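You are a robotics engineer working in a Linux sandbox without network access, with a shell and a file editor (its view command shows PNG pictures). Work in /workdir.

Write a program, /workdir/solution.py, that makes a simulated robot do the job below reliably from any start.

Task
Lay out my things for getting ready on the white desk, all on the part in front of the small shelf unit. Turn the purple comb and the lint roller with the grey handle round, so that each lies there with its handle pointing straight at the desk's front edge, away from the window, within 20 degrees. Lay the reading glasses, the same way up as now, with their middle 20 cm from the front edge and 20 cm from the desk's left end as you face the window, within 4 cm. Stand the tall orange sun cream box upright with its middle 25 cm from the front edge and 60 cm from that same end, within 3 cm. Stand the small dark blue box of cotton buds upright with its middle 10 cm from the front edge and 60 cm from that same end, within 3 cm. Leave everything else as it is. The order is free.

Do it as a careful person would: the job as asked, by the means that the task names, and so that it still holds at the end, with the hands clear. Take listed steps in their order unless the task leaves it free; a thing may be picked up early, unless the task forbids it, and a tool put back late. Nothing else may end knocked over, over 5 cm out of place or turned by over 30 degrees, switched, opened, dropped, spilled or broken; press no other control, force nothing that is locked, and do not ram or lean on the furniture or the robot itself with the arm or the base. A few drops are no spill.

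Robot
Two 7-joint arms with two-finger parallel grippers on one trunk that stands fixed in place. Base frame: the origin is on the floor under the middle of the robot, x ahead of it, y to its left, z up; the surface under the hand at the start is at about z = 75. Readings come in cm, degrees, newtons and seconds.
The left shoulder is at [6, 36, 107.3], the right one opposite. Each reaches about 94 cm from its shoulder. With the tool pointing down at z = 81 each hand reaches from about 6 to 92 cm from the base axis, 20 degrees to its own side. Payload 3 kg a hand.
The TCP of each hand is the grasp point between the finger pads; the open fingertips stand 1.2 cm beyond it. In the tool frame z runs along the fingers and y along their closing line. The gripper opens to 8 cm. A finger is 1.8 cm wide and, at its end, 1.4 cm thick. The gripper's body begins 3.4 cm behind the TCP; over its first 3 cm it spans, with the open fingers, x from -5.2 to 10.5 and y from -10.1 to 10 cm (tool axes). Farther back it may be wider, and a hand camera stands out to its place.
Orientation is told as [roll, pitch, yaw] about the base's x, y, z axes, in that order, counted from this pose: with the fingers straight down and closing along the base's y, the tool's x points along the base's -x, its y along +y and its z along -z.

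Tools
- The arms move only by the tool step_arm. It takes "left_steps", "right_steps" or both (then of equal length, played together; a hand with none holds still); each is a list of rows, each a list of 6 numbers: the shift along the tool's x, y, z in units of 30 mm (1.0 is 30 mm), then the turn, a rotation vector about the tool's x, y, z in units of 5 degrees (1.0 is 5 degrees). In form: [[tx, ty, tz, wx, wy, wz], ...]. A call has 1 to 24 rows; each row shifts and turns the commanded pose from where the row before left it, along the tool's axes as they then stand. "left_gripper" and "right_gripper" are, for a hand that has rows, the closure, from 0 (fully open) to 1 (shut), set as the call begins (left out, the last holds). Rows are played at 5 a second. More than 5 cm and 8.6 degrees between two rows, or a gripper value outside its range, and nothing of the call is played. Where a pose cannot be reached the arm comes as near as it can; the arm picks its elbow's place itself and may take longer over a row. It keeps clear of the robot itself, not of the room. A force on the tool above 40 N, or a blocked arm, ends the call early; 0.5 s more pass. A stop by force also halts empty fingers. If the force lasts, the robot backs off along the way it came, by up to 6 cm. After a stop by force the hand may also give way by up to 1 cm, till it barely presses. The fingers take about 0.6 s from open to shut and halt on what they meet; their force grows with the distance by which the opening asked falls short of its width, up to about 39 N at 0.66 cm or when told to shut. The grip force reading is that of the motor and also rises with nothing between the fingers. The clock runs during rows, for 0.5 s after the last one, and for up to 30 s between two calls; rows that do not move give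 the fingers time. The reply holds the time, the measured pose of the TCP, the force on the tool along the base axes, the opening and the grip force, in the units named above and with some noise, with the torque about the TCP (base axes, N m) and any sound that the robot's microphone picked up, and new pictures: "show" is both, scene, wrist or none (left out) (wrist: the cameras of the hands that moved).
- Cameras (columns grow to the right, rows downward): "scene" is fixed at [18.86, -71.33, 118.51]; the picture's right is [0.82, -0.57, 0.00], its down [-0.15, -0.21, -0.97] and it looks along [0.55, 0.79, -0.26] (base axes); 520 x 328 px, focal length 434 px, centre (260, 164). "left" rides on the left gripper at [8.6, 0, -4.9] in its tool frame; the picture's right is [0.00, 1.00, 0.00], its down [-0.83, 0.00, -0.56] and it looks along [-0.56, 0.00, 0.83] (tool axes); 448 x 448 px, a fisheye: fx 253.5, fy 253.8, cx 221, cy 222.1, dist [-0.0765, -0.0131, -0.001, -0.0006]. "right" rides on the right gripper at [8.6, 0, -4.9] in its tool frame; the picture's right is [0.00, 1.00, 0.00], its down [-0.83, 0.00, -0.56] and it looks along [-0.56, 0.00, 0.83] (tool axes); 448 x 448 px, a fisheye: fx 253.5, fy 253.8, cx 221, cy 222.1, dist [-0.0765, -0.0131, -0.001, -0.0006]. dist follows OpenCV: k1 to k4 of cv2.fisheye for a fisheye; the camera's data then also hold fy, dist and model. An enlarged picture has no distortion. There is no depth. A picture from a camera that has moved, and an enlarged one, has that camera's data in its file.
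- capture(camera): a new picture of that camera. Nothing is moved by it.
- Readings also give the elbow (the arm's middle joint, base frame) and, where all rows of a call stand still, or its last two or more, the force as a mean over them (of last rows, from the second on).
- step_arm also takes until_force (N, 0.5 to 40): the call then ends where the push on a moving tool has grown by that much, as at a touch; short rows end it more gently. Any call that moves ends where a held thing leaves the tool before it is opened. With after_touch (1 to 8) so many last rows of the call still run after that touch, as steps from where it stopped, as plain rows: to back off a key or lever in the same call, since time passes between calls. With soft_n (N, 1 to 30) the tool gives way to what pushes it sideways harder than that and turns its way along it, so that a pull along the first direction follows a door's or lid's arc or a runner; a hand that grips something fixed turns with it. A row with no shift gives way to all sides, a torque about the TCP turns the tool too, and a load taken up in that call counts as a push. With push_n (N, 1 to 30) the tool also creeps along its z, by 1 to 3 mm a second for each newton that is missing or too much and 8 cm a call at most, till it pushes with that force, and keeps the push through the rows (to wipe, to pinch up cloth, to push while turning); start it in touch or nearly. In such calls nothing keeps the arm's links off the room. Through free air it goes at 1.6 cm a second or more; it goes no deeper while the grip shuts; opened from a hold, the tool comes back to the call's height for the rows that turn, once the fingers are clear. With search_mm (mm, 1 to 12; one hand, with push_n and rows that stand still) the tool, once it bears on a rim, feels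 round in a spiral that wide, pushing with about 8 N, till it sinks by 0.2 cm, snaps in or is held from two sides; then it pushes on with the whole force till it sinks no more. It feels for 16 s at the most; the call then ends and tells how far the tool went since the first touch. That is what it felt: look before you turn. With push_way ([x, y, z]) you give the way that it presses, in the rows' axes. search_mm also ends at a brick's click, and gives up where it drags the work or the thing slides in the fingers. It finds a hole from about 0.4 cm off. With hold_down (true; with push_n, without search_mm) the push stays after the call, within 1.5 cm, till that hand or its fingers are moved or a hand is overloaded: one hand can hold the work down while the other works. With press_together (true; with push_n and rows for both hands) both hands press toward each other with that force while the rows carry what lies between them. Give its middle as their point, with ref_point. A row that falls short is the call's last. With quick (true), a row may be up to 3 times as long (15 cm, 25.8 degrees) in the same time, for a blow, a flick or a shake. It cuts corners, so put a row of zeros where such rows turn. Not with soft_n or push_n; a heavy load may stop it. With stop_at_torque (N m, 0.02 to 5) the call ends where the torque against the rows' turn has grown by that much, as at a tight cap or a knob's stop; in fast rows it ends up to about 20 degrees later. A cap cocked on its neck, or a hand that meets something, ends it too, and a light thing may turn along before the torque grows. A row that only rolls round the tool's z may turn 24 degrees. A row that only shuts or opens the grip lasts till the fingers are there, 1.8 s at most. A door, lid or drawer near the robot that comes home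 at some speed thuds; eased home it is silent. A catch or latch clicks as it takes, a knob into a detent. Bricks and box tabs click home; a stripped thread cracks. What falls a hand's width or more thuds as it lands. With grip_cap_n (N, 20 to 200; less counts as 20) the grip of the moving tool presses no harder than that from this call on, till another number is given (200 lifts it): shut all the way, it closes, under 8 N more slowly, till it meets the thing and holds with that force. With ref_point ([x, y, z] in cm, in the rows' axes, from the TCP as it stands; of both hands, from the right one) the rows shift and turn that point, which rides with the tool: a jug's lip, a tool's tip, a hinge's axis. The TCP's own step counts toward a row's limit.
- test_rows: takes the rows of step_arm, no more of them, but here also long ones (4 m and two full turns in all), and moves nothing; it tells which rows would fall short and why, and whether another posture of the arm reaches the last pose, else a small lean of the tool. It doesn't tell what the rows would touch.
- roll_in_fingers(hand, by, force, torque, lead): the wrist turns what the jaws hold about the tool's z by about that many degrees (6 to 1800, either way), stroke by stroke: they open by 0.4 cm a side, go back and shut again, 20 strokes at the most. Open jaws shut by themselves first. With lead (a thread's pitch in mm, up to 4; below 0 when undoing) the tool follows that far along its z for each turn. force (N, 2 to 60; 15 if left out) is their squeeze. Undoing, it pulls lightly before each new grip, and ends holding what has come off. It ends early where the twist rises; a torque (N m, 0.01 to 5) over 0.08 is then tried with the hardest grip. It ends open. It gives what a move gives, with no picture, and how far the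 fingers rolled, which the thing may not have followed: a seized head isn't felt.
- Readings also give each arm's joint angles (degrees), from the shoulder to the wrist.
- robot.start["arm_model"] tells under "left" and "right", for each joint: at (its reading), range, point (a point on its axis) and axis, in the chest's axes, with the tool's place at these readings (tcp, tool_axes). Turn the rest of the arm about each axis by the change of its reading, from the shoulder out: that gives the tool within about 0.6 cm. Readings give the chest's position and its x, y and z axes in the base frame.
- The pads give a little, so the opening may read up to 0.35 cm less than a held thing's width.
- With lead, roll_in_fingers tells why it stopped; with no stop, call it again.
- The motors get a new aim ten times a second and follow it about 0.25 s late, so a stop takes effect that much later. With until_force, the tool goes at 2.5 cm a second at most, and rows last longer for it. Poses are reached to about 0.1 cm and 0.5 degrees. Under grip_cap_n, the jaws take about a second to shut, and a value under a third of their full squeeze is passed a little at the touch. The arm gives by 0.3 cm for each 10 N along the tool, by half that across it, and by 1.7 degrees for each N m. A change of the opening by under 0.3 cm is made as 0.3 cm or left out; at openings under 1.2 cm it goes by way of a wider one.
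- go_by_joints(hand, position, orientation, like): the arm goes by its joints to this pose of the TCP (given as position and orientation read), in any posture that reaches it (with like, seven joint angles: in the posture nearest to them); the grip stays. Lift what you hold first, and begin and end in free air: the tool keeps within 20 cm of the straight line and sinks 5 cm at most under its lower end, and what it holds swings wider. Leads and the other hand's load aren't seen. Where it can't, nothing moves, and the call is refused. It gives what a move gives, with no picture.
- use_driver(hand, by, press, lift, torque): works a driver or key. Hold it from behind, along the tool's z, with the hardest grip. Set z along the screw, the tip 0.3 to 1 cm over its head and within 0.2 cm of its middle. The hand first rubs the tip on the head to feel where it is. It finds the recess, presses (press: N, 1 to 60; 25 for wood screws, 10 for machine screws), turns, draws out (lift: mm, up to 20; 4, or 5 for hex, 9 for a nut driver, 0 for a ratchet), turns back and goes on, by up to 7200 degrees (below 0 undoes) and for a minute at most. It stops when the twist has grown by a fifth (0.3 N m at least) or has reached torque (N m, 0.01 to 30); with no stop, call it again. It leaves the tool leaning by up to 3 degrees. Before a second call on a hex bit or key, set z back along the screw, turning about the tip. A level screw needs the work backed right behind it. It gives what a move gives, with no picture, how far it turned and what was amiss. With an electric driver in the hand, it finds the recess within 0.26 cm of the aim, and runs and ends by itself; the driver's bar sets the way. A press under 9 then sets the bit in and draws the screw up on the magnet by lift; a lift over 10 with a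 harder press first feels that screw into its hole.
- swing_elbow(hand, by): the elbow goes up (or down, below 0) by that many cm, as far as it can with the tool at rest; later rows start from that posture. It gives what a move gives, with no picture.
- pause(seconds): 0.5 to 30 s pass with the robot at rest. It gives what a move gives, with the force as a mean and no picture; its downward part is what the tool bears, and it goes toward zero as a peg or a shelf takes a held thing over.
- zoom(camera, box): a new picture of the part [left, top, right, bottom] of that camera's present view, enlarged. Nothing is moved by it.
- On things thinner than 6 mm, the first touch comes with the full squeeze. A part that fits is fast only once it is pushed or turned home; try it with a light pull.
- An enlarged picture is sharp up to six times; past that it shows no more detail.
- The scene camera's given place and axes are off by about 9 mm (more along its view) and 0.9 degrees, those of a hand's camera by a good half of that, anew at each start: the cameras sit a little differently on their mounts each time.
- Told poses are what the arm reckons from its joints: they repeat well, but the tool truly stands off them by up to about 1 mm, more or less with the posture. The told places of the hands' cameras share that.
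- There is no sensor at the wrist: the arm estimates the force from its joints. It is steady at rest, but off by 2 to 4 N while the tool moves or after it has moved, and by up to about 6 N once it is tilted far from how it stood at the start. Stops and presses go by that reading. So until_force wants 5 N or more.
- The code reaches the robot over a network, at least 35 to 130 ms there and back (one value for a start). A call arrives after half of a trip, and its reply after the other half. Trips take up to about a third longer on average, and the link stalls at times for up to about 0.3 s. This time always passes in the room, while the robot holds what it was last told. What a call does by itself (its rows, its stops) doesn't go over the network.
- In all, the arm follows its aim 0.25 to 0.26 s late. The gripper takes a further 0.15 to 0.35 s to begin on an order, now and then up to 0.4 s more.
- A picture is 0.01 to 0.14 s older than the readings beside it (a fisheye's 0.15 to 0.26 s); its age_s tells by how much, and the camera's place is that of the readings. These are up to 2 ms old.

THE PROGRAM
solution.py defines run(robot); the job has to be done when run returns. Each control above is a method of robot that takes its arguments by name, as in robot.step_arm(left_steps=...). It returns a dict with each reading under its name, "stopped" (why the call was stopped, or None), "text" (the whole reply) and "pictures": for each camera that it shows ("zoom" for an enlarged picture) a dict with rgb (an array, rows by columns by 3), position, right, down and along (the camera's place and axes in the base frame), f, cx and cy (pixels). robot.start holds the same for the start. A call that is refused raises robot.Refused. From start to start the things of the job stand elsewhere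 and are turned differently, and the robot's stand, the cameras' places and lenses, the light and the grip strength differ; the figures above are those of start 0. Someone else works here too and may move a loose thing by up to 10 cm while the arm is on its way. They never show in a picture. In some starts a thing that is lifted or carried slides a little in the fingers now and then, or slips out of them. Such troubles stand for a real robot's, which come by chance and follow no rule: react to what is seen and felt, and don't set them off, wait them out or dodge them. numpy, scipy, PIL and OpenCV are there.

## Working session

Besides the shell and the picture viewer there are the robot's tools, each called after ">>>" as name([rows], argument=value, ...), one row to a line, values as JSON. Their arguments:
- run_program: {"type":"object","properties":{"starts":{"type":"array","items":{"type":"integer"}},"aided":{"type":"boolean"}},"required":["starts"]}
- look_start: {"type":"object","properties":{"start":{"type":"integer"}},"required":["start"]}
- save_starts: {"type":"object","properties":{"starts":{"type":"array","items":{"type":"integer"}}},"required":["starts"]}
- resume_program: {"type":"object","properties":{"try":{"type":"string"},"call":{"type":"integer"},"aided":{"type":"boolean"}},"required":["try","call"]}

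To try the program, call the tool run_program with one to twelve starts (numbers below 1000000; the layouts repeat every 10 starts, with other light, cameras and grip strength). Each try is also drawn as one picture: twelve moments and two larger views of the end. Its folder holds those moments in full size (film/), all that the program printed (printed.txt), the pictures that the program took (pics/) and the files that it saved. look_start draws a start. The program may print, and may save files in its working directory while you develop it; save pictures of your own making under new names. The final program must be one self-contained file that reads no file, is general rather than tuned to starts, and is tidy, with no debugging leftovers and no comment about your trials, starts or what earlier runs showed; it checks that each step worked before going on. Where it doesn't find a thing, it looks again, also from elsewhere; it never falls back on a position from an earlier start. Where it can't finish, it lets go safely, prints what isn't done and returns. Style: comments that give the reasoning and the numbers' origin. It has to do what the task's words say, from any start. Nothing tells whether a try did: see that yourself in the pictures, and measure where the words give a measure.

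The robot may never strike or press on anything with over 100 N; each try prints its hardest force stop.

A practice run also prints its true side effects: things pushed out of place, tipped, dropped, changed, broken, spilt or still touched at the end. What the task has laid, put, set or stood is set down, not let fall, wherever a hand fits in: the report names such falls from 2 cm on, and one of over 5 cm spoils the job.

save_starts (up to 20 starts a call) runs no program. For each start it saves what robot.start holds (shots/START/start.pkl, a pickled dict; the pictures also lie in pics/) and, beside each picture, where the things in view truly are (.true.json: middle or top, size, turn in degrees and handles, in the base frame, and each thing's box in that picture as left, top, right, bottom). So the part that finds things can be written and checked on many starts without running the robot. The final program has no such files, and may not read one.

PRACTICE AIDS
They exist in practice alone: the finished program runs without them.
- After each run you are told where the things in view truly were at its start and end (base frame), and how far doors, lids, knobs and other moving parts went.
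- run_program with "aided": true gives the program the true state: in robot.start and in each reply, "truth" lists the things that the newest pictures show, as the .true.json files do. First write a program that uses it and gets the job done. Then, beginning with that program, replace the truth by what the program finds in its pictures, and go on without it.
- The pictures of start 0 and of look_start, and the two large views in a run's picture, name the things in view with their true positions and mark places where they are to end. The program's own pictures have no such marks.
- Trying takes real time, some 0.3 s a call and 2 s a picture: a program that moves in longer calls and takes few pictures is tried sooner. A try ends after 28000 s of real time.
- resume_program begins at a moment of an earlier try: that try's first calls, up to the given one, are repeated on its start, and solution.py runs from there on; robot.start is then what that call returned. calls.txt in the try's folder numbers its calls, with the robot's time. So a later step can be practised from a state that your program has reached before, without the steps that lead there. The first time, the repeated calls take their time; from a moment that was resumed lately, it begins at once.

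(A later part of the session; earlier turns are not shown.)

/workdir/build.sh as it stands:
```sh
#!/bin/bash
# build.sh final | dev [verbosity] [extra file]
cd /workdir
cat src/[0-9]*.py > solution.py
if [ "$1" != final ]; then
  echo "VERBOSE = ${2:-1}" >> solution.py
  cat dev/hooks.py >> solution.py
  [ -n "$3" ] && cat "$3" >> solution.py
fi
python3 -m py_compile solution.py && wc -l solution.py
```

```bash
cd /workdir && cat src/70_plan.py src/75_eyes.py
```

```text
# ----------------------------------------------------------------------------
# Choosing an arm, a grasp, a place and the postures in between.
# ----------------------------------------------------------------------------

HOVER = 3.0  # a thing is this far over the desk before it is lowered by touch


@dataclass
class Plan:
    cost: float
    arm: Arm
    grasp: Grasp
    goal: np.ndarray    # the thing's pose at its place
    ready: np.ndarray   # posture at the grasp's standoff
    grip: np.ndarray    # posture at the grasp
    carry: list         # postures from the lifted thing to the hover over its place
    then: object = None  # the other hand's plan, if the thing is handed over at the hover


def steps_through(marks):
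    return [step for first, second in zip(marks, marks[1:])
            if max(apart(first, second)) > 0.01 for step in between(first, second, 4, 15)]


def lift_way(thing, grasp):
    """Tool poses that free the thing: straight up, and away from the shelf toward the front."""
    way = [shifted(grasp.tool(thing.pose), max(grasp.rise, HOVER) * Z)]
    beyond = thing.desk.measures(place(thing.pose, corners(thing.size)))[:, 0].max() - (SHELF_FRONT - 4)
    if beyond > 1:
        way.append(shifted(way[0], -beyond * thing.desk.inward))
    return way


def carry_ways(start, lowered):
    """(cost, tool poses) from a lifted grasp to the hover over its place: low ways first."""
    hover = shifted(lowered, HOVER * Z)
    swing = Rotation.from_matrix(hover[:3, :3] @ start[:3, :3].T).as_rotvec(degrees=True)
    for (rank, height), other_way in itertools.product(enumerate((0, 4, 9, 15, 21)), (0, 1)):
        end = shifted(hover, height * Z)
        begin = shifted(start, max(0.0, end[2, 3] - start[2, 3]) * Z)
        marks = [start, begin, end, hover]
        if other_way:  # the wrist may have room only for the longer turn
            if np.linalg.norm(swing) < 100 or abs(swing[2]) < 0.9 * np.linalg.norm(swing):
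                continue
            halfway = turn(swing, 0.5) @ turn(Z, 180) @ start[:3, :3]
            marks.insert(2, pose((begin[:3, 3] + end[:3, 3]) / 2, halfway))
        yield 1.5 * rank + other_way, steps_through(marks) or [hover]


def retreat_from(tool):
    """Back along the fingers until they are off the thing, then up."""
    back = shifted(tool, -5 * tool[:3, 2])
    return [back, shifted(back, 6 * Z)]


def plan_transfer(mover, thing, grasps, goals, arms):
    """The cheapest way to bring a thing to one of the goals, all of it checked for reach and room."""
    obstacles = mover.obstacles(thing)
    neighbours = [block for other in mover.things if other is not thing for block in other.blocks()]

    def room(tools, balls, blocks=obstacles):
        return clearance(place_balls(np.array(tools), balls), blocks).min()

    def strain(arm, way):
        """A cost for coming near joint limits; prohibitive for postures that are not safe."""
        spare = arm.spare(way).min(1)
        gaps = mover.gaps(arm, way[:, ::2].reshape(-1, 7), thing, hand=False, other_arm=False)
        safe = (spare > 4) & (gaps.reshape(len(way), -1).min(1) > 1.0)
        return np.where(safe, np.maximum(0, 18 - spare) ** 2 / 25, np.inf)

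    def lets_go_freely(goal, grasp):
        leaving = [goal @ grasp.held] + retreat_from(goal @ grasp.held)
        return room(leaving, hand_balls(grasp.opening)) > 0.05 and room(leaving, HAND) > 0.7

    goals = sorted((goal for goal in goals if room([goal[1]], thing.balls(), neighbours) > 1.0), key=lambda goal: goal[0])
    best = None
    limit = np.inf
    for grasp in sorted(grasps, key=lambda grasp: grasp.cost):
        if grasp.cost + 3 >= limit:  # 3: about the least that travel and posture add
            break
        tool = grasp.tool(thing.pose)
        way_in = between(tool, shifted(tool, grasp.standoff), 4, 15)
        lifts = lift_way(thing, grasp)
        if room([tool] + way_in, hand_balls(grasp.opening), neighbours if grasp.in_tray else obstacles) < 0.05:
            continue
        free_goals = [(cost, goal) for cost, goal in goals if lets_go_freely(goal, grasp)]
        loaded = np.vstack([hand_balls(grasp.width), place_balls(inverse(grasp.held), thing.balls())])
        need = np.clip(room(lifts[-1:], loaded) - 0.1, 0.3, 1.5)  # it may start close to a neighbour
        for arm in arms if free_goals else ():
            joints = arm.postures(tool)
            if not len(joints):
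                continue
            coming, comes = arm.follow(joints, way_in)
            rising, rises = arm.follow(joints, steps_through([tool] + lifts))
            pick = strain(arm, np.concatenate([joints[:, None], coming, rising], 1))
            pick += grasp.cost + np.linalg.norm(coming[:, -1] - arm.joints, axis=1) * 0.7
            keep = [i for i in np.argsort(pick) if comes[i] and rises[i] and pick[i] < limit][:6]
            for goal_cost, goal in free_goals if keep else ():
                lowered = goal @ grasp.held
                ways = (way for way in carry_ways(lifts[-1], lowered) if room(way[1], loaded) >= need)
                for way_cost, way in itertools.islice(ways, 2 * arm.within_reach(lowered)):
                    if pick[keep[0]] + goal_cost + way_cost >= limit:
                        break
                    carrying, carries = arm.follow(rising[keep, -1], way, relax=3)
                    ending, ends = arm.follow(carrying[:, -1], [lowered] + retreat_from(lowered))
                    cost = pick[keep] + goal_cost + way_cost + strain(arm, np.concatenate([carrying, ending], 1))
                    cost[~(carries & ends)] = np.inf
                    i = int(np.argmin(cost))
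                    if cost[i] < limit:
                        limit = cost[i]
                        best = Plan(limit, arm, grasp, goal, coming[keep[i], -1], joints[keep[i]], list(carrying[i]))
    return best


def meetings(mover, thing, giver, held, taker, taken):
    """Poses of the thing in the air that suit two hands, the best first: low, over the desk, near both."""
    rng = np.random.default_rng(4)
    places = mover.desk.at(*grid((14, 6, -4), (22, 39, 54, 68), DESK_Z + np.array([10, 15, 21])).T)
    poses = np.tile(np.eye(4), (4000, 1, 1))
    poses[:, :3, 3] = rng.choice(places, len(poses))
    poses[:, :3, :3] = Rotation.from_quat(rng.normal(size=(len(poses), 4))).as_matrix()
    u, _, z = mover.desk.measures(poses[:, :3, 3]).T
    cost = (z - DESK_Z) / 25 + np.maximum(0, 10 - u) / 15
    for arm, tools in ((giver, poses @ held), (taker, poses @ taken)):
        outward = tools[:, :3, 3] - arm.shoulder
        cost += np.maximum(0, np.linalg.norm(outward, axis=1) - 70) / 20
        cost -= (tools[:, :3, 2] * unit(unit(outward) - 0.4 * Z)).sum(1)
        cost[clearance(place_balls(tools, HAND), mover.obstacles(thing)) < 4] = np.inf
    order = np.argsort(cost)
    return poses[order[np.isfinite(cost[order])][:12]]


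def plan_handover(mover, thing, goals):
    """A plan for one hand to lift the thing and for the other to take it over by a new grasp."""
    trial = copy.copy(thing)
    stage = copy.copy(mover)
    stage.things = [other for other in mover.things if other is not thing]
    for grasp, giver in itertools.product(sorted(thing.grasps(), key=lambda grasp: grasp.cost), mover.arms):
        taker = mover.other(giver)
        if not len(giver.postures(grasp.tool(thing.pose))):
            continue
        for taken in thing.takeovers(grasp.held)[:2]:
            for meeting in meetings(mover, thing, giver, grasp.held, taker, taken.held):
                if not len(taker.postures(meeting @ taken.held, 16)):
                    continue
                first = plan_transfer(mover, thing, [grasp], [(0, shifted(meeting, -HOVER * Z))], [giver])
                if first is None:
                    continue
                trial.pose = meeting
                taken.standoff = -9 * meeting[:3, :3] @ taken.held[:3, 2]
                first.then = plan_transfer(stage, trial, [taken], goals, [taker])
                if first.then and arms_apart(giver, first.carry[-1], taker, [first.then.ready, first.then.grip]):
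                    return first
    return None


def arms_apart(arm, joints, partner, partner_joints):
    """Whether two arms keep clear of each other; their hands do so by the choice of grasps."""
    mine, theirs = arm.shape(joints), partner.shape(np.array(partner_joints))
    pairs = [(np.concatenate(mine[:2], 1), np.concatenate(theirs, 1)), (mine[2], np.concatenate(theirs[:2], 1))]
    return min(ball_gaps(first, second).min() for first, second in pairs) > 3


def plan_for(mover, thing):
    """The next move for a thing: to its place, or else to where a second move can get it there."""
    others = [other for other in mover.things if other is not thing]
    for goals in (thing.goals(others), thing.stopovers(others)):
        if isinstance(thing, Glasses) and not thing.upright():
            # No grasp that a flat frame offers could stand it up: a finger would be underneath.
            plan = plan_handover(mover, thing, goals)
        else:
            plan = plan_transfer(mover, thing, thing.grasps(), goals, mover.arms)
        if plan:
            return plan
    raise NoWay("there is no way to take it and put it down")


# ----------------------------------------------------------------------------
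# Looking.  Only the hands' cameras are used: they get close, and their places
# can be corrected by the fingers that they see.
# ----------------------------------------------------------------------------

# Where to look from, as (u, v, z) of the camera and of its target.  Aimed toward
# the shelf, the camera has its fingers before the shelf and not before the desk.
DESK_LOOKOUTS = [((6, 39, 121), (24, 39, 75)), ((4, 34, 120), (14, 36, 75)), ((6, 22, 108), (24, 24, 75)),
                 ((6, 58, 108), (24, 58, 75)), ((-4, 40, 102), (32, 40, 78))]
SHELF_LOOKOUTS = [((19, 37, 119), (38, 37, 101)), ((14, 36, 117), (36, 36, 100)), ((18, 50, 118), (38, 38, 100))]
GOOD_CALIBRATION = 0.68  # the fingers' lines rate over this when they are truly found


class Eyes:
    def __init__(self, link, mover):
        self.link, self.mover = link, mover
        self.start_pictures = link.robot.start["pictures"]
        self.calibration = {arm.side: 0.0 for arm in mover.arms}
        self.start_views = [self.calibrated(self.start_pictures[arm.side], arm) for arm in mover.arms]

    def calibrated(self, picture, arm):
        """The view of a whole picture; until the camera's place is well known it is measured anew in each."""
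        if self.calibration[arm.side] < GOOD_CALIBRATION and arm.opening > 3 and not len(arm.load):
            known, arm.camera_shift = arm.camera_shift, None
            rated, shift = camera_shift(View(picture, arm))
            arm.camera_shift = shift if rated > self.calibration[arm.side] else known
            self.calibration[arm.side] = max(rated, self.calibration[arm.side])
        return View(picture, arm)

    def picture(self, arm, subject=None):
        """A picture from the hand at rest; enlarged on the subject's points if they are small in it."""
        self.link.call("pause", seconds=0.5)  # a picture may be 0.26 s old
        if subject is not None:
            whole = View(self.start_pictures[arm.side])
            whole.frame = arm.tool @ CAMERA_MOUNT
            pixels = whole.project(subject)
            half = max(np.ptp(pixels, axis=0).max() / 2, 40)  # 40: as far as enlarging stays sharp
            middle = (pixels.min(0) + pixels.max(0)) / 2
            # A larger box would show no more detail, and the fisheye's rim enlarges badly.
            if half < 110 and np.abs(middle - whole.centre).max() + half < 195:
                box = [int(round(edge)) for edge in (*(middle - half), *(middle + half))]
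                return View(self.link.call("zoom", camera=arm.side, box=box)["pictures"]["zoom"], arm)
        return self.calibrated(self.link.call("capture", camera=arm.side)["pictures"][arm.side], arm)

    def look_from(self, camera, target):
        """Bring a hand's camera to a place, looking at a target; gives that arm or None."""
        ahead = unit(unit(target - camera) * (1, 1, 0) + 0.2 * unit(target * (1, 1, 0)))
        rolls = [turn(Z, swing) @ ahead + 0.5 * Z for swing in (0, 40, -40)]
        arms = sorted(self.mover.arms, key=lambda arm: np.linalg.norm(arm.shoulder - camera))
        arm = self.mover.take_up([(arm, tool_looking(camera, target, way * roll))
                                  for way in (1, -1) for roll in rolls for arm in arms])
        if arm and self.mover.hides(self.mover.other(arm), camera, target):
            self.mover.park(self.mover.other(arm))
        return arm

    def lookouts(self, places):
        """Takes a camera to each of these lookouts in turn, and yields its arm."""
        for camera, target in places:
            arm = self.look_from(self.mover.desk.at(*camera), self.mover.desk.at(*target))
            if arm:
                yield arm

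    def find_desk(self):
        """Find the desk from where the hands start, looking round if need be; gives an overview of it."""
        views = list(self.start_views)
        for azimuth in (None, 0, 35, -35, 65):
            if azimuth is not None:
                arm = self.look_from(turn(Z, azimuth) @ (42, 0, 130), turn(Z, azimuth) @ (62, 0, DESK_Z))
                views += [self.picture(arm)] if arm else []
            desk, ratings = find_desk(views)
            if ratings[:3].mean() < 0.55:  # true outlines rate 0.7 and more
                continue
            self.mover.desk = desk
            for arm in itertools.islice(self.lookouts(DESK_LOOKOUTS), 1):
                views.append(self.picture(arm))
                desk, ratings = find_desk(views)
                # The overview has to bear it out, with a good part of each edge.
                if ratings[:3].min() > 0.25 and farness(desk.frame, self.mover.desk.frame, 5, 8) < 1:
                    self.mover.desk = desk
                    return views[-1]
        raise Setback("the desk was not found")

    def spot(self, thing, arm, wide=None):
        """Find a thing from where this hand is: close up where it is expected, else anywhere in sight.

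        Gives the view that showed it, or None.
        """
        def close_up():
            view = self.picture(arm, place(thing.pose, corners(thing.size + 5)))
            return view, thing.find([view])

        view, found = close_up() if thing.pose is not None else (wide, None)
        if found is None:
            if view is None or view.lens is None:
                view = wide or self.picture(arm)
            found = thing.find([view])
            if found is not None and np.linalg.norm(view.origin - found[:3, 3]) > 22:
                thing.pose = found
                view, found = close_up()
        thing.seen_at(found)
        return None if found is None else view

    def locate(self, thing):
        """Look for a thing from one lookout after the other."""
        on_shelf = thing.shelf and not thing.fallen and (thing.last is None or not thing.on_desk_before())
        for places in (SHELF_LOOKOUTS, DESK_LOOKOUTS) if on_shelf else (DESK_LOOKOUTS[:3], SHELF_LOOKOUTS * bool(thing.shelf), DESK_LOOKOUTS[3:]):
            for arm in self.lookouts(places):
                view = self.spot(thing, arm)
                if view:
                    return view
        raise NoWay("it is nowhere to be seen")

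    def examine(self, thing):
        """See which way up a thing has landed, from aslant before its two long sides."""
        views = []
        sides = [thing.pose[:3, axis] for axis in (1, 2) if abs(thing.pose[2, axis]) < 0.5]
        sides = sorted((way * sides[0] for way in (1, -1)), key=lambda side: side @ thing.desk.inward)
        flat_box = isinstance(thing, Box) and abs(thing.pose[2, 1]) > 0.9  # only the upper face can be read
        for side in sides:
            for swing, slope in itertools.product((0, 30, -30, 52, -52), (70,) if flat_box else (32, 48)):
                sight = turn(Z, swing) @ side * np.cos(np.radians(slope)) + Z * np.sin(np.radians(slope))
                arm = self.look_from(thing.pose[:3, 3] + 27 * sight, thing.pose[:3, 3])
                if arm:
                    views.append(self.picture(arm, place(thing.pose, corners(thing.size + 4))))
                    found = thing.find(views)
                    thing.seen_at(thing.pose if found is None else found)
                    thing.read(views[-1])
                    break
            if thing.way_up_known or (views and flat_box):
                return
```

```bash
cd /workdir && cat src/80_job.py; cat dev/hooks.py dev/drop.py
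```

```text
# ----------------------------------------------------------------------------
# The job.
# ----------------------------------------------------------------------------

TOUCH = 6.0   # N; the force estimate is off by up to 4 N while the hand moves
ROUNDS = 4    # over all the things; what is blocked in one round may be free in the next
ATTEMPTS = 6  # on one thing in one round


class Job:
    def __init__(self, robot):
        self.link = Link(robot)
        self.mover = Mover([Arm(self.link, side) for side in ("left", "right")])
        self.eyes = Eyes(self.link, self.mover)
        self.things, self.troubles = [], {}

    def others(self, thing):
        return [other for other in self.things if other is not thing]

    # Handling

    def approach(self, thing, plan):
        """Bring the open fingers round the thing, looking at it on the way."""
        arm, grasp = plan.arm, plan.grasp
        if abs(arm.opening - grasp.opening) > 0.3:
            arm.fingers(grasp.opening)
        self.mover.travel(arm, plan.ready)
        for part in thing.looks:
            expected = thing.pose
            if part < 1:
                arm.reach(shifted(grasp.tool(expected), part * grasp.standoff), until_force=10)
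            if not self.eyes.spot(thing, arm) or farness(thing.pose, expected, 1.6, 12) > 1:
                arm.line(shifted(grasp.tool(expected), grasp.standoff))
                raise Setback("it is not where it was")
        tool = grasp.tool(thing.pose)
        try:
            if not grasp.in_tray:  # the last stretch runs along the fingers
                arm.reach(shifted(tool, -4.5 * tool[:3, 2]), until_force=10)
            else:
                arm.reach(shifted(tool, thing.looks[-1] * grasp.standoff))
            if isinstance(thing, Comb):  # feel for the desk, then clear it by 1 mm
                arm.reach(shifted(tool, 0.5 * Z), 1.0, until_force=10)
                arm.line(shifted(tool, -0.5 * Z), 0.1, until_force=TOUCH)
                arm.line(shifted(arm.tool, 0.1 * Z))
            else:
                arm.reach(tool, 0.5, until_force=8)
        except Setback:
            self.withdraw(thing, arm, shifted(tool, grasp.standoff))
            raise

    def withdraw(self, thing, arm, standoff):
        """Back off from a grasp that failed; the thing may have been pushed."""
        arm.line(shifted(arm.tool, standoff[:3, 3] - arm.tool[:3, 3]), 1.0)
        self.eyes.spot(thing, arm)

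    def grip(self, thing, arm, grasp):
        arm.fingers(0, thing.force)
        if abs(arm.opening - grasp.width) > 0.6:
            arm.fingers(grasp.opening)
            return False
        arm.load = place_balls(inverse(grasp.held), thing.balls())
        arm.held, arm.held_width = grasp.held, arm.opening
        return True

    def carry(self, thing, plan):
        """Lift the thing clear and bring it to the hover over its goal."""
        arm = plan.arm
        first, *rest = lift_way(thing, plan.grasp)
        thing.pose = None
        arm.reach(first, 0.7, until_force=14)
        for target in rest:
            arm.reach(target)
        self.mover.go_along(arm, self.mover.shortened(arm, plan.carry, thing))
        if not arm.still_holds():
            raise Setback("it has slipped out")

    def hand_over(self, thing, plan):
        giver, taker, grasp = plan.arm, plan.then.arm, plan.then.grasp
        if abs(taker.opening - grasp.opening) > 0.3:
            taker.fingers(grasp.opening)
        self.mover.travel(taker, plan.then.ready)
        at = giver.tool @ inverse(giver.held)
        try:
            taker.reach(grasp.tool(at), 0.5, until_force=8)
            if not self.grip(thing, taker, grasp):
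                raise Setback("the second hand has missed it")
        except Setback:
            taker.line(shifted(taker.tool, grasp.standoff))
            raise
        giver.let_go(plan.grasp.opening)
        giver.reach(shifted(giver.tool, -9 * giver.tool[:3, 2]), 1.0)
        self.mover.park(giver)
        thing.pose = at

    def set_down(self, thing, plan):
        """Lower the thing until the desk is felt, let go, and see how it stands."""
        arm = plan.arm
        if isinstance(thing, Box):  # only a box has to be quite upright as it is let go
            arm.held = thing.in_hand(self.eyes.picture(arm), arm.held)
        lowered = plan.goal @ arm.held
        arm.reach(shifted(lowered, HOVER * Z), 1.0)
        # Slowly for the last 8 mm, since a stop takes a quarter of a second.
        touched = (arm.line(shifted(lowered, 0.8 * Z), 0.5, until_force=TOUCH)
                   or arm.line(shifted(lowered, -1.5 * Z), 0.1, until_force=TOUCH))
        if not arm.still_holds():
            raise Setback("it has slipped out")
        if not touched:
            raise Setback("the desk was not felt")
        arm.let_go(plan.grasp.opening)
        thing.pose, thing.last, thing.fallen = plan.goal, plan.goal, False
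        for target in retreat_from(arm.tool):
            arm.reach(target)
        self.eyes.spot(thing, arm)

    def transfer(self, thing, plan):
        self.approach(thing, plan)
        if not self.grip(thing, plan.arm, plan.grasp):
            self.withdraw(thing, plan.arm, shifted(plan.arm.tool, plan.grasp.standoff))
            raise Setback("the fingers have missed it")
        self.carry(thing, plan)
        if plan.then:
            self.hand_over(thing, plan)
            plan = plan.then
            self.carry(thing, plan)
        self.set_down(thing, plan)

    def free_hands(self, thing):
        """After a setback: put down what is still held, or note that it fell, and get the hands clear."""
        for arm in self.mover.arms:
            if not len(arm.load):
                continue
            self.link.call("pause", seconds=1.0)  # emptied fingers take that long to shut
            thing.pose, thing.last, thing.fallen = None, arm.tool @ inverse(arm.held), True
            thing.lose_track()
            if arm.still_holds():  # straight down until it bears on something
                height = place_balls(arm.tool, arm.load)[:, 2].min() - DESK_Z
                arm.line(shifted(arm.tool, -(height + 1) * Z), 0.3, until_force=TOUCH)
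                arm.let_go(min(FULL_OPENING, arm.held_width + 2.6))
            for target in retreat_from(arm.tool):  # shut fingers stay so until they are clear of what fell
                arm.line(target, until_force=12)
            arm.let_go(FULL_OPENING)

    # The order of work

    def work_on(self, thing):
        """Move a thing until it is seen to be laid out; gives up for this round if there is no way."""
        for attempt in range(ATTEMPTS + 1):
            try:
                if thing.pose is None:
                    self.eyes.locate(thing)
                if not thing.way_up_known:
                    self.eyes.examine(thing)
                thing.done = not thing.fallen and thing.laid_out(self.others(thing))
                if thing.done or attempt == ATTEMPTS:
                    return
                self.transfer(thing, plan_for(self.mover, thing))
            except Setback as setback:
                print(f"{thing.name}: {setback}")
                self.troubles[thing.name] = str(setback)
                holding = any(len(arm.load) for arm in self.mover.arms)
                self.free_hands(thing)
                if isinstance(setback, NoWay) and not holding:
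                    thing.hemmed_in = True
                    return

    def check_all(self):
        """Look over the desk: a thing may have rolled on, or been moved, since it was laid out."""
        for arm in self.eyes.lookouts(DESK_LOOKOUTS):
            wide = self.eyes.picture(arm)
            for thing in self.things:
                if thing.pose is not None and thing.on_desk():
                    self.eyes.spot(thing, arm, wide)
            for thing in self.things:
                thing.done = (thing.done and thing.pose is not None and thing.laid_out(self.others(thing)))
            return

    def run(self):
        overview = self.eyes.find_desk()
        desk = self.mover.desk
        # Comb and roller first, which clears the three spots.  The glasses are in the
        # hand's way to the orange box, and the blue box stands before that.
        self.things = self.mover.things = [Roller(desk), Comb(desk), Glasses(desk), WideBox(desk), TallBox(desk)]
        for thing in self.things[:2]:
            thing.seen_at(thing.find([overview]))
        for _ in range(ROUNDS):
            for thing in self.things:
                if not thing.done:
                    self.work_on(thing)
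            self.check_all()
            if all(thing.done for thing in self.things):
                return

    def finish(self):
        """Take the hands away and tell what is left."""
        for arm in self.mover.arms:
            try:
                self.mover.park(arm)
            except Setback as setback:
                print(setback)
        for thing in self.things:
            if not thing.done:
                print(f"Not done: {thing.name} ({self.troubles.get(thing.name, 'not seen at its place')})")
        if self.things and all(thing.done for thing in self.things):
            print("All five things are laid out.")


def run(robot):
    job = Job(robot)
    try:
        job.run()
    except Setback as setback:
        print(f"Not done: {setback}")
    job.finish()


# ======================= development hooks =======================
import pickle as _pickle, inspect as _inspect, time as _time
_LOG = []
import builtins as _builtins
_FILE = open('dev.txt', 'w', buffering=1)
def print(*a, **k):
    _builtins.print('%4.0f' % (_JOB[0].link.readings['time_s'] if _JOB and hasattr(_JOB[0], 'link') else 0), '#%d' % _CALLS[0], *a, file=_FILE)
_CALLS = [0]
def _verdict():
    t = _TRUTH.get('window desk top')
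    if t is None: return 'no truth'
    a = t['yaw'] + 90
    desk = Desk(np.array(t['top']) - turn(Z, a) @ [16.7, -39, 0], a)
    out, ok = [], True
    for name, spot, tol, z in (('lint roller', None, 0, 77.6), ('purple comb', None, 180, 75.2), ('reading glasses', (20, 20), 4, 76.45), ('blue cotton bud box', (10, 60), 3, 78.9), ('orange sun cream box', (25, 60), 3, 82.1)):
        t = _TRUTH.get(name)
        if t is None: ok = False; out.append('?'); continue
        m = desk.measures(np.array(t['centre']))
        if spot is None:
            e = wrap(t['yaw'] - a - tol); good = abs(e) < 20 and 0 < m[0] < 31 and 0 < m[1] < 78
            out.append('%.0f deg (%.0f,%.0f)' % (e, m[0], m[1]))
        else:
            e = np.linalg.norm(m[:2] - spot); good = e < tol and t.get('tilt', 0) < 15
            out.append('%.1f cm' % e + (' tilt %s' % t.get('tilt') if t.get('tilt', 0) > 3 else ''))
        good &= abs(m[2] - z) < 0.4
        ok &= bool(good)
    return ('OK ' if ok else 'FAILED ') + ', '.join(out)
_TRUTH = {}
_NAMES = {'blue box of cotton buds': 'blue cotton bud box'}
_MAIN = ['lint roller', 'purple comb', 'reading glasses', 'blue cotton bud box', 'orange sun cream box']
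_JOB = []
_HELD = [None]
def _note_truth(reply):
    for t in reply.get('truth') or []:
        if not any(w in t['name'] for w in ('roller', 'comb', 'glasses', 'sun cream', 'bud box', 'chest', 'compact', 'tray', 'dark nail', 'pin case', 'hair clip', 'desk top', 'lotion bottle', 'pouch')) or 'jaw' in t['name']: continue
        key = t['name'] + (' %d' % round(_JOB[0].mover.desk.measures(np.array(t['centre']))[1] / 5) if 'clip' in t['name'] and _JOB and _JOB[0].mover.desk else '')
        old = _TRUTH.get(key)
        if old and 'centre' in t and 'yaw' in t:
            d = np.linalg.norm(np.array(old['centre']) - t['centre'])
            holder = next((a for a in _JOB[0].mover.arms if len(a.load)), None) if _JOB else None
            if holder is not None and t['name'] in _MAIN and t['name'] == _HELD[0] and np.linalg.norm(holder.tool[:3, 3] - t['centre']) < 9:
                rel = place(inverse(holder.tool), t['centre']); was = _TRUTH.get('rel ' + key)
                if was is None or np.linalg.norm(was[0] - rel) > 0.3 or abs(was[1] - t.get('tilt', 0)) > 1.5:
                    print('   [held]', key, np.round(rel, 2), 'tilt', t.get('tilt'), 'opening', holder.opening)
                    _TRUTH['rel ' + key] = (rel, t.get('tilt', 0))
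            elif d > 0.15 or abs(wrap(old['yaw'] - t['yaw'])) > 1.5 or abs(old.get('tilt', 0) - t.get('tilt', 0)) > 1.5:
                m = _JOB[0].mover.desk.measures(np.array(t['centre'])) if _JOB and _JOB[0].mover.desk else t['centre']
                print('   [truth]', key, np.round(m, 1), 'yaw', t['yaw'], 'tilt', t.get('tilt'), 'moved %.1f' % d)
        _TRUTH[key] = t
_call = Link.call
def _logged(self, name, **kw):
    reply = _call(self, name, **kw)
    _CALLS[0] += 1
    _HELD[0] = next((f.frame.f_locals['thing'].name for f in _inspect.stack(0)[1:9] if 'thing' in f.frame.f_locals), None); _HELD[0] = _NAMES.get(_HELD[0], _HELD[0])
    if reply.get('stopped') and not ('as was asked' in reply['stopped'] and kw.get('until_force') == TOUCH and len(kw.get('left_steps') or kw.get('right_steps')) > 8): print('   [stop]', name, reply['stopped'].replace('the force on the tool changed by as much as was asked', 'touch').split('; the commanded')[0])
    _note_truth(reply)
    for cam, pic in (reply.get('pictures') or {}).items():
        stack = [f.function for f in _inspect.stack()[1:7]]
        thing = next((f.frame.f_locals['thing'].name for f in _inspect.stack()[1:7] if 'thing' in f.frame.f_locals), None)
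        p = dict(pic); p['rgb'] = cv2.imencode('.png', pic['rgb'])[1].tobytes()
        side = kw.get('camera')
        arm = next((a for a in _JOB[0].mover.arms if a.side == side), None) if _JOB and hasattr(_JOB[0], 'mover') else None
        _LOG.append(dict(pic=p, side=side, stack=stack, thing=thing, truth=reply.get('truth'), error=None if arm is None else arm.camera_shift,
                         state={k: v for k, v in self.readings.items() if k not in ('pictures', 'text', 'truth', 'arm_model')}))
    return reply
Link.call = _logged
_plan_for = plan_for
def plan_for(mover, thing):
    t0 = _time.process_time()
    plan = _plan_for(mover, thing)
    if VERBOSE: print('  plan', thing.name[:12], plan.arm.side, 'cost %.1f' % plan.cost, 'goal', np.round(mover.desk.measures(plan.goal[:3, 3]), 1), 'up %.1f' % plan.goal[2, 2], 'handover' * bool(plan.then), '%.1fs' % (_time.process_time() - t0))
    return plan
_find = Thing.find
def _find_logged(self, views):
    found = _find(self, views)
    if VERBOSE:
        t = _TRUTH.get(_NAMES.get(self.name, self.name))
        if found is None:
            print('  find', self.name[:12], 'None', 'expected' * (self.pose is not None))
        else:
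            r = self.rate(views)(found[None], 0.15)[0]
            err = '' if t is None else 'err %s %.0f' % (np.round(found[:3, 3] - t['centre'], 1), (heading(found[:3, 0]) - t['yaw'] + 90) % 180 - 90)
            if t is None or VERBOSE > 1 or np.linalg.norm(found[:3, 3] - t['centre']) > 0.5 or r < self.least + 0.08:
                print('  find', self.name[:12], '%.2f' % r, np.round(self.desk.measures(found[:3, 3]), 1), 'up %.1f' % found[2, 2], err)
    return found
Thing.find = _find_logged
_run = run
_init = Job.__init__
def _job_init(self, robot):
    _JOB.append(self)
    _init(self, robot)
    _note_truth(robot.start)
Job.__init__ = _job_init
def run(robot):
    np.set_printoptions(precision=2, suppress=True, linewidth=200)
    if 'left' not in (robot.start.get('pictures') or {}) or 'right' not in robot.start['pictures']:
        robot.start['pictures'] = {side: robot.capture(camera=side)['pictures'][side] for side in ('left', 'right')}
    try:
        _run(robot)
    finally:
        start = dict(robot.start)
        _pickle.dump(dict(start=start, log=_LOG), open('log.pkl', 'wb'))
        print('cpu %.0f s' % _time.process_time(), _verdict())
        _builtins.print(_verdict(), {k: v[:40] for k, v in _JOB[0].troubles.items()}, 'done', [int(t.done) for t in _JOB[0].things])

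# ---- drop test: lets each thing fall once on its way
import zlib as _zlib
_DROPPED = set()
_carry = Job.carry
DROP_THINGS = ('lint', 'purp', 'read', 'blue', 'oran')
def _dropping(self, thing, plan):
    if thing.name in _DROPPED or thing.name[:4] not in DROP_THINGS:
        return _carry(self, thing, plan)
    _DROPPED.add(thing.name)
    rng = np.random.default_rng(_zlib.crc32(self.eyes.start_pictures['left']['rgb'].tobytes() + thing.name.encode()))
    arm = plan.arm
    first, *rest = lift_way(thing, plan.grasp)
    thing.pose = None
    arm.reach(first, 0.7, until_force=14)
    for target in rest: arm.reach(target)
    k = rng.integers(0, len(plan.carry))
    if k: self.mover.go_along(arm, self.mover.shortened(arm, plan.carry[:k], thing))
    ahead = arm.forward(plan.carry[min(k + 1, len(plan.carry) - 1)])[0][0]
    low = place_balls(arm.tool, np.vstack([arm.load, HAND]))[:, 2].min() - DESK_Z
    if not isinstance(thing, HandledThing):
        at = arm.tool @ inverse(arm.held)
        axis = at[:3, 0] if rng.uniform() < 0.7 or isinstance(thing, Glasses) else at[:3, 1]
        target = pose(arm.tool[:3, 3], turn(axis, rng.choice([-1, 1]) * rng.uniform(10, 35)) @ arm.tool[:3, :3])
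        if clearance(place_balls(target, np.vstack([arm.load, HAND])), self.mover.obstacles(thing)) > 0.5:
            arm.line(target, until_force=10); ahead = shifted(arm.tool, 0.3 * (ahead[:3, 3] - arm.tool[:3, 3]) * (1, 1, 0))
    arm.line(ahead, 1.5, **{arm.side + '_gripper': float(np.clip(1 - (arm.opening + 1.5) / 8, 0, 1))})
    arm.play([[0.0] * 6] * 4)
    arm.fingers(0)
    raise Setback('TEST DROP %d/%d from %s' % (k, len(plan.carry), np.round(self.mover.desk.measures(arm.tool[:3, 3]))))
Job.carry = _dropping
```

```bash
cd /workdir && ./build.sh final && cat runs/016_start50/dev.txt | cut -c1-170
```

```text
1887 solution.py
   6 #3   plan lint roller left cost 0.9 goal [16.  46.  77.5] up 1.0  0.1s
  26 #13    [truth] lint roller [11.  50.5 77.6] yaw 116.0 tilt 0 moved 0.4
  28 #14    [held] lint roller [1.67 0.01 0.58] tilt 0 opening 2.34
  42 #24   plan purple comb left cost 1.6 goal [16.  31.  75.2] up 1.0  0.2s
  64 #38    [stop] step_arm stopped in row 5 (left hand): the held thing left the tool
  64 #38    [held] purple comb [ 2.07 -0.49  4.13] tilt 0 opening 0.0
  64 #38 purple comb: the left hand fell short by 0.0 cm (stopped in row 5 (left hand): the held thing left the tool; the commanded pose is now the measured one)
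  78 #47   plan purple comb left cost 1.0 goal [16.  31.  75.2] up 1.0  0.1s
  99 #60    [held] purple comb [ 2.17 -0.44  1.11] tilt 0 opening 1.21
 122 #76   plan reading glas left cost 7.4 goal [20.  20.  76.4] up 1.0  0.3s
 138 #84    [truth] reading glasses [ 33.4  29.  103.9] yaw -61.0 tilt 0 moved 0.2
 140 #85    [held] reading glasses [-0.04  0.05  0.65] tilt 0 opening 2.0
 142 #86    [stop] step_arm stopped in row 6 (left hand): the held thing left the tool
 142 #86    [truth] reading glasses [12.9 26.1 79.3] yaw -10.0 tilt 48 moved 34.3
 142 #86 reading glasses: the left hand fell short by 0.1 cm (stopped in row 6 (left hand): the held thing left the tool; the commanded pose is now the measured one)
 143 #87    [truth] reading glasses [ 9.5 26.6 76.4] yaw -21.0 tilt 0 moved 4.5
 165 #100   plan reading glas left cost 1.1 goal [20.  20.  76.4] up 1.0  0.1s
 186 #109    [truth] reading glasses [ 9.6 26.4 76.5] yaw -21.0 tilt 0 moved 0.2
 188 #110    [held] reading glasses [ 0.02 -0.02  0.37] tilt 0 opening 2.03
 206 #125   plan blue box of  left cost 2.0 goal [10.  60.  78.9] up 1.0  0.1s
 225 #138    [stop] step_arm stopped in row 10 (left hand): the held thing left the tool
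 225 #138    [truth] orange sun cream box [39.5 42.  97.6] yaw -90.0 tilt 3 moved 0.3
 225 #138    [held] blue cotton bud box [-5.84  0.14  1.63] tilt 14 opening 6.07
 225 #138 blue box of cotton buds: the left hand fell short by 0.5 cm (stopped in row 10 (left hand): the held thing left the tool; the commanded pose is now the measured
 229 #140    [held] blue cotton bud box [-5.8   0.2   6.57] tilt 14 opening 0.0
 239 #146   find blue box of  0.88 [41.6 43.6 94. ] up 0.0 err [ 5.5 -0.4 -3.3] 1
 243 #148   find blue box of  0.75 [40.8 43.  94.3] up 1.0 err [ 4.7  0.1 -3. ] -0
 247 #151   find blue box of  0.79 [44.7 44.3 94. ] up 0.0 err [ 8.6 -1.2 -3.3] -6
 247 #151 blue box of cotton buds: there is no way to take it and put it down
 252 #154   find orange sun c 0.76 [39.5 41.9 97.5] up 1.0 err [-0.   0.1 -0.1] 1
 255 #156   plan orange sun c left cost 2.9 goal [25.  60.  82.1] up 1.0  0.2s
 264 #162   find orange sun c 0.89 [40.1 42.1 97.5] up 1.0 err [ 0.5 -0.1 -0.1] -0
 267 #165   find orange sun c 0.90 [40.1 42.1 97.5] up 1.0 err [ 0.6 -0.  -0.1] 1
 276 #169    [held] orange sun cream box [-4.72  0.1   3.22] tilt 3 opening 4.11
 276 #169    [truth] blue cotton bud box [35.9 43.1 97.3] yaw -89.0 tilt 12 moved 0.2
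 279 #170    [truth] blue cotton bud box [13.2 39.9 76.3] yaw 173.0 tilt 90 moved 31.1
 279 #170    [truth] black hair clip 9 [32.5 44.1 92.1] yaw -94.0 tilt 0 moved 0.2
 289 #178    [held] orange sun cream box [-4.95  0.08  3.07] tilt 1 opening 6.41
 290 #179    [truth] orange sun cream box [24.  60.1 82.1] yaw -90.0 tilt 0 moved 0.2
 303 #194   find orange sun c 0.98 [23.7 59.7 82.1] up 1.0 err [-0.3  0.4  0. ] 2
 306 #197   find blue box of  None expected
 306 #197 blue box of cotton buds: there is no way to take it and put it down
 310 #202   find lint roller 0.85 [15.9 45.7 77.6] up 1.0 err [-0.4  0.4 -0. ] 1
 312 #204   find purple comb 0.99 [15.9 30.6 75.2] up 1.0 err [-0.2  0.5 -0. ] 0
 314 #208   find orange sun c 0.98 [23.7 59.6 82.1] up 1.0 err [-0.3  0.5  0. ] 2
 314 #208 blue box of cotton buds: there is no way to take it and put it down
 319 #215   find purple comb 0.99 [15.9 30.6 75.2] up 1.0 err [-0.2  0.5 -0. ] 0
 321 #219   find orange sun c 0.98 [23.7 59.6 82.1] up 1.0 err [-0.3  0.5  0. ] 2
 321 #219 blue box of cotton buds: there is no way to take it and put it down
 326 #226   find purple comb 0.99 [15.9 30.6 75.2] up 1.0 err [-0.2  0.5 -0. ] -0
 328 #230   find orange sun c 0.98 [23.7 59.6 82.1] up 1.0 err [-0.3  0.5  0. ] 2
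 332 #232 Not done: blue box of cotton buds (there is no way to take it and put it down)
 332 #232 cpu 33 s FAILED 1 deg (16,46), 0 deg (16,31), 0.4 cm, 20.6 cm tilt 90, 0.6 cm
```

>>> run_program(starts=[53,54])

```text
start 53: the program ran to its end; ended at 212 s after 154 calls; force stops 0; side effects: none; picture: runs/017_start53/film.png
truly, at the start (base frame, cm): purple comb middle [57.9, 9.0, 75.2], turned -85.0 degrees; window desk top top [63.5, 0.0, 75.0], turned -90.0 degrees; lint roller middle [57.3, -9.7, 77.6], turned 28.0 degrees; reading glasses middle [80.2, 10.3, 103.9], turned -60.0 degrees; orange sun cream box middle [86.2, -2.7, 97.5], turned -90.0 degrees; blue cotton bud box middle [83.1, -3.6, 94.3], turned -90.0 degrees; orange pencil middle [85.2, 34.7, 99.5], turned -90.0 degrees; green game counter middle [81.2, 27.2, 95.0], turned -128.0 degrees; blue ballpoint pen middle [84.8, 31.6, 97.4], turned -90.0 degrees; black ballpoint pen middle [84.7, 33.0, 96.8], turned -90.0 degrees; black ballpoint pen middle [86.4, 30.3, 97.9], turned -90.0 degrees; green glue cap middle [92.1, 34.8, 103.6], turned -90.0 degrees; purple game counter middle [81.7, 25.3, 94.3], turned -77.0 degrees; yellow highlighter middle [87.1, 34.3, 97.9], turned -90.0 degrees; clear plastic cup middle [83.3, 25.8, 95.0], turned -90.0 degrees; yellow game counter middle [83.5, 27.7, 94.6], turned -82.0 degrees
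truly, at the end (base frame, cm): purple comb middle [63.4, 7.8, 75.2], turned -179.0 degrees; window desk top top [63.5, 0.0, 75.0], turned -90.0 degrees; lint roller middle [63.3, -7.1, 77.6], turned 0.0 degrees; reading glasses middle [67.2, 19.0, 76.4], turned -23.0 degrees; orange sun cream box middle [72.4, -20.9, 82.1], turned -91.0 degrees; blue cotton bud box middle [57.1, -21.2, 78.9], turned -95.0 degrees
truly, parts that move: brown hair clip jaw turns from 0 (shut) to 55 (open) degrees: -0 at the start, -0 to -0 on the way, -0 at the end; upper pink drawer slides from 0 (shut) to 90 (open) mm: 0 at the start, 0 to 0 on the way, 0 at the end; black hair clip jaw turns from 0 (shut) to 55 (open) degrees: -0 at the start, -0 to -0 on the way, -0 at the end; black hair clip jaw turns from 0 (shut) to 55 (open) degrees: -0 at the start, -0 to -0 on the way, -0 at the end; lower pink drawer slides from 0 (shut) to 90 (open) mm: 0 at the start, 0 to 0 on the way, 0 at the end; top centre organiser drawer slides from 0 (shut) to 85 (open) mm: 0 at the start, 0 to 0 on the way, 0 at the end; middle centre organiser drawer slides from 0 (shut) to 85 (open) mm: 0 at the start, 0 to 0 on the way, 0 at the end; bottom centre organiser drawer slides from 0 (shut) to 85 (open) mm: 0 at the start, 0 to 0 on the way, 0 at the end
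All five things are laid out.

start 54: the program ran to its end; ended at 226 s after 160 calls; force stops 0; side effects: none; picture: runs/017_start54/film.png
truly, at the start (base frame, cm): purple comb middle [65.0, 13.0, 75.2], turned 0.0 degrees; window desk top top [68.5, 5.0, 75.0], turned -90.0 degrees; lint roller middle [60.6, 2.4, 77.6], turned -145.0 degrees; reading glasses middle [85.2, 15.3, 103.9], turned -60.0 degrees; orange sun cream box middle [91.3, 2.3, 97.5], turned -90.0 degrees; blue cotton bud box middle [88.2, 1.4, 94.3], turned -90.0 degrees; white compact middle [87.5, 12.7, 102.1], turned -83.0 degrees
truly, at the end (base frame, cm): purple comb middle [67.7, 12.5, 75.2], turned -180.0 degrees; window desk top top [68.5, 5.0, 75.0], turned -90.0 degrees; lint roller middle [67.4, -2.5, 77.6], turned 1.0 degrees; reading glasses middle [71.4, 23.9, 76.4], turned -44.0 degrees; orange sun cream box middle [76.5, -16.5, 82.1], turned -90.0 degrees; blue cotton bud box middle [61.5, -16.5, 78.9], turned -94.0 degrees
truly, parts that move: upper pink drawer slides from 0 (shut) to 90 (open) mm: 0 at the start, 0 to 0 on the way, 0 at the end; brown hair clip jaw turns from 0 (shut) to 55 (open) degrees: -0 at the start, -0 to -0 on the way, -0 at the end; black hair clip jaw turns from 0 (shut) to 55 (open) degrees: -0 at the start, -0 to -0 on the way, -0 at the end; black hair clip jaw turns from 0 (shut) to 55 (open) degrees: -0 at the start, -0 to -0 on the way, -0 at the end; lower pink drawer slides from 0 (shut) to 90 (open) mm: 0 at the start, 0 to 0 on the way, 0 at the end; brown binder clip jaw turns from 0 (shut) to 35 (open) degrees: -0 at the start, -0 to -0 on the way, -0 at the end; black hair clip jaw turns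 from 0 (shut) to 55 (open) degrees: -0 at the start, -0 to -0 on the way, -0 at the end; middle left organiser drawer slides from 0 (shut) to 85 (open) mm: 0 at the start, 0 to 0 on the way, 0 at the end
All five things are laid out.
```

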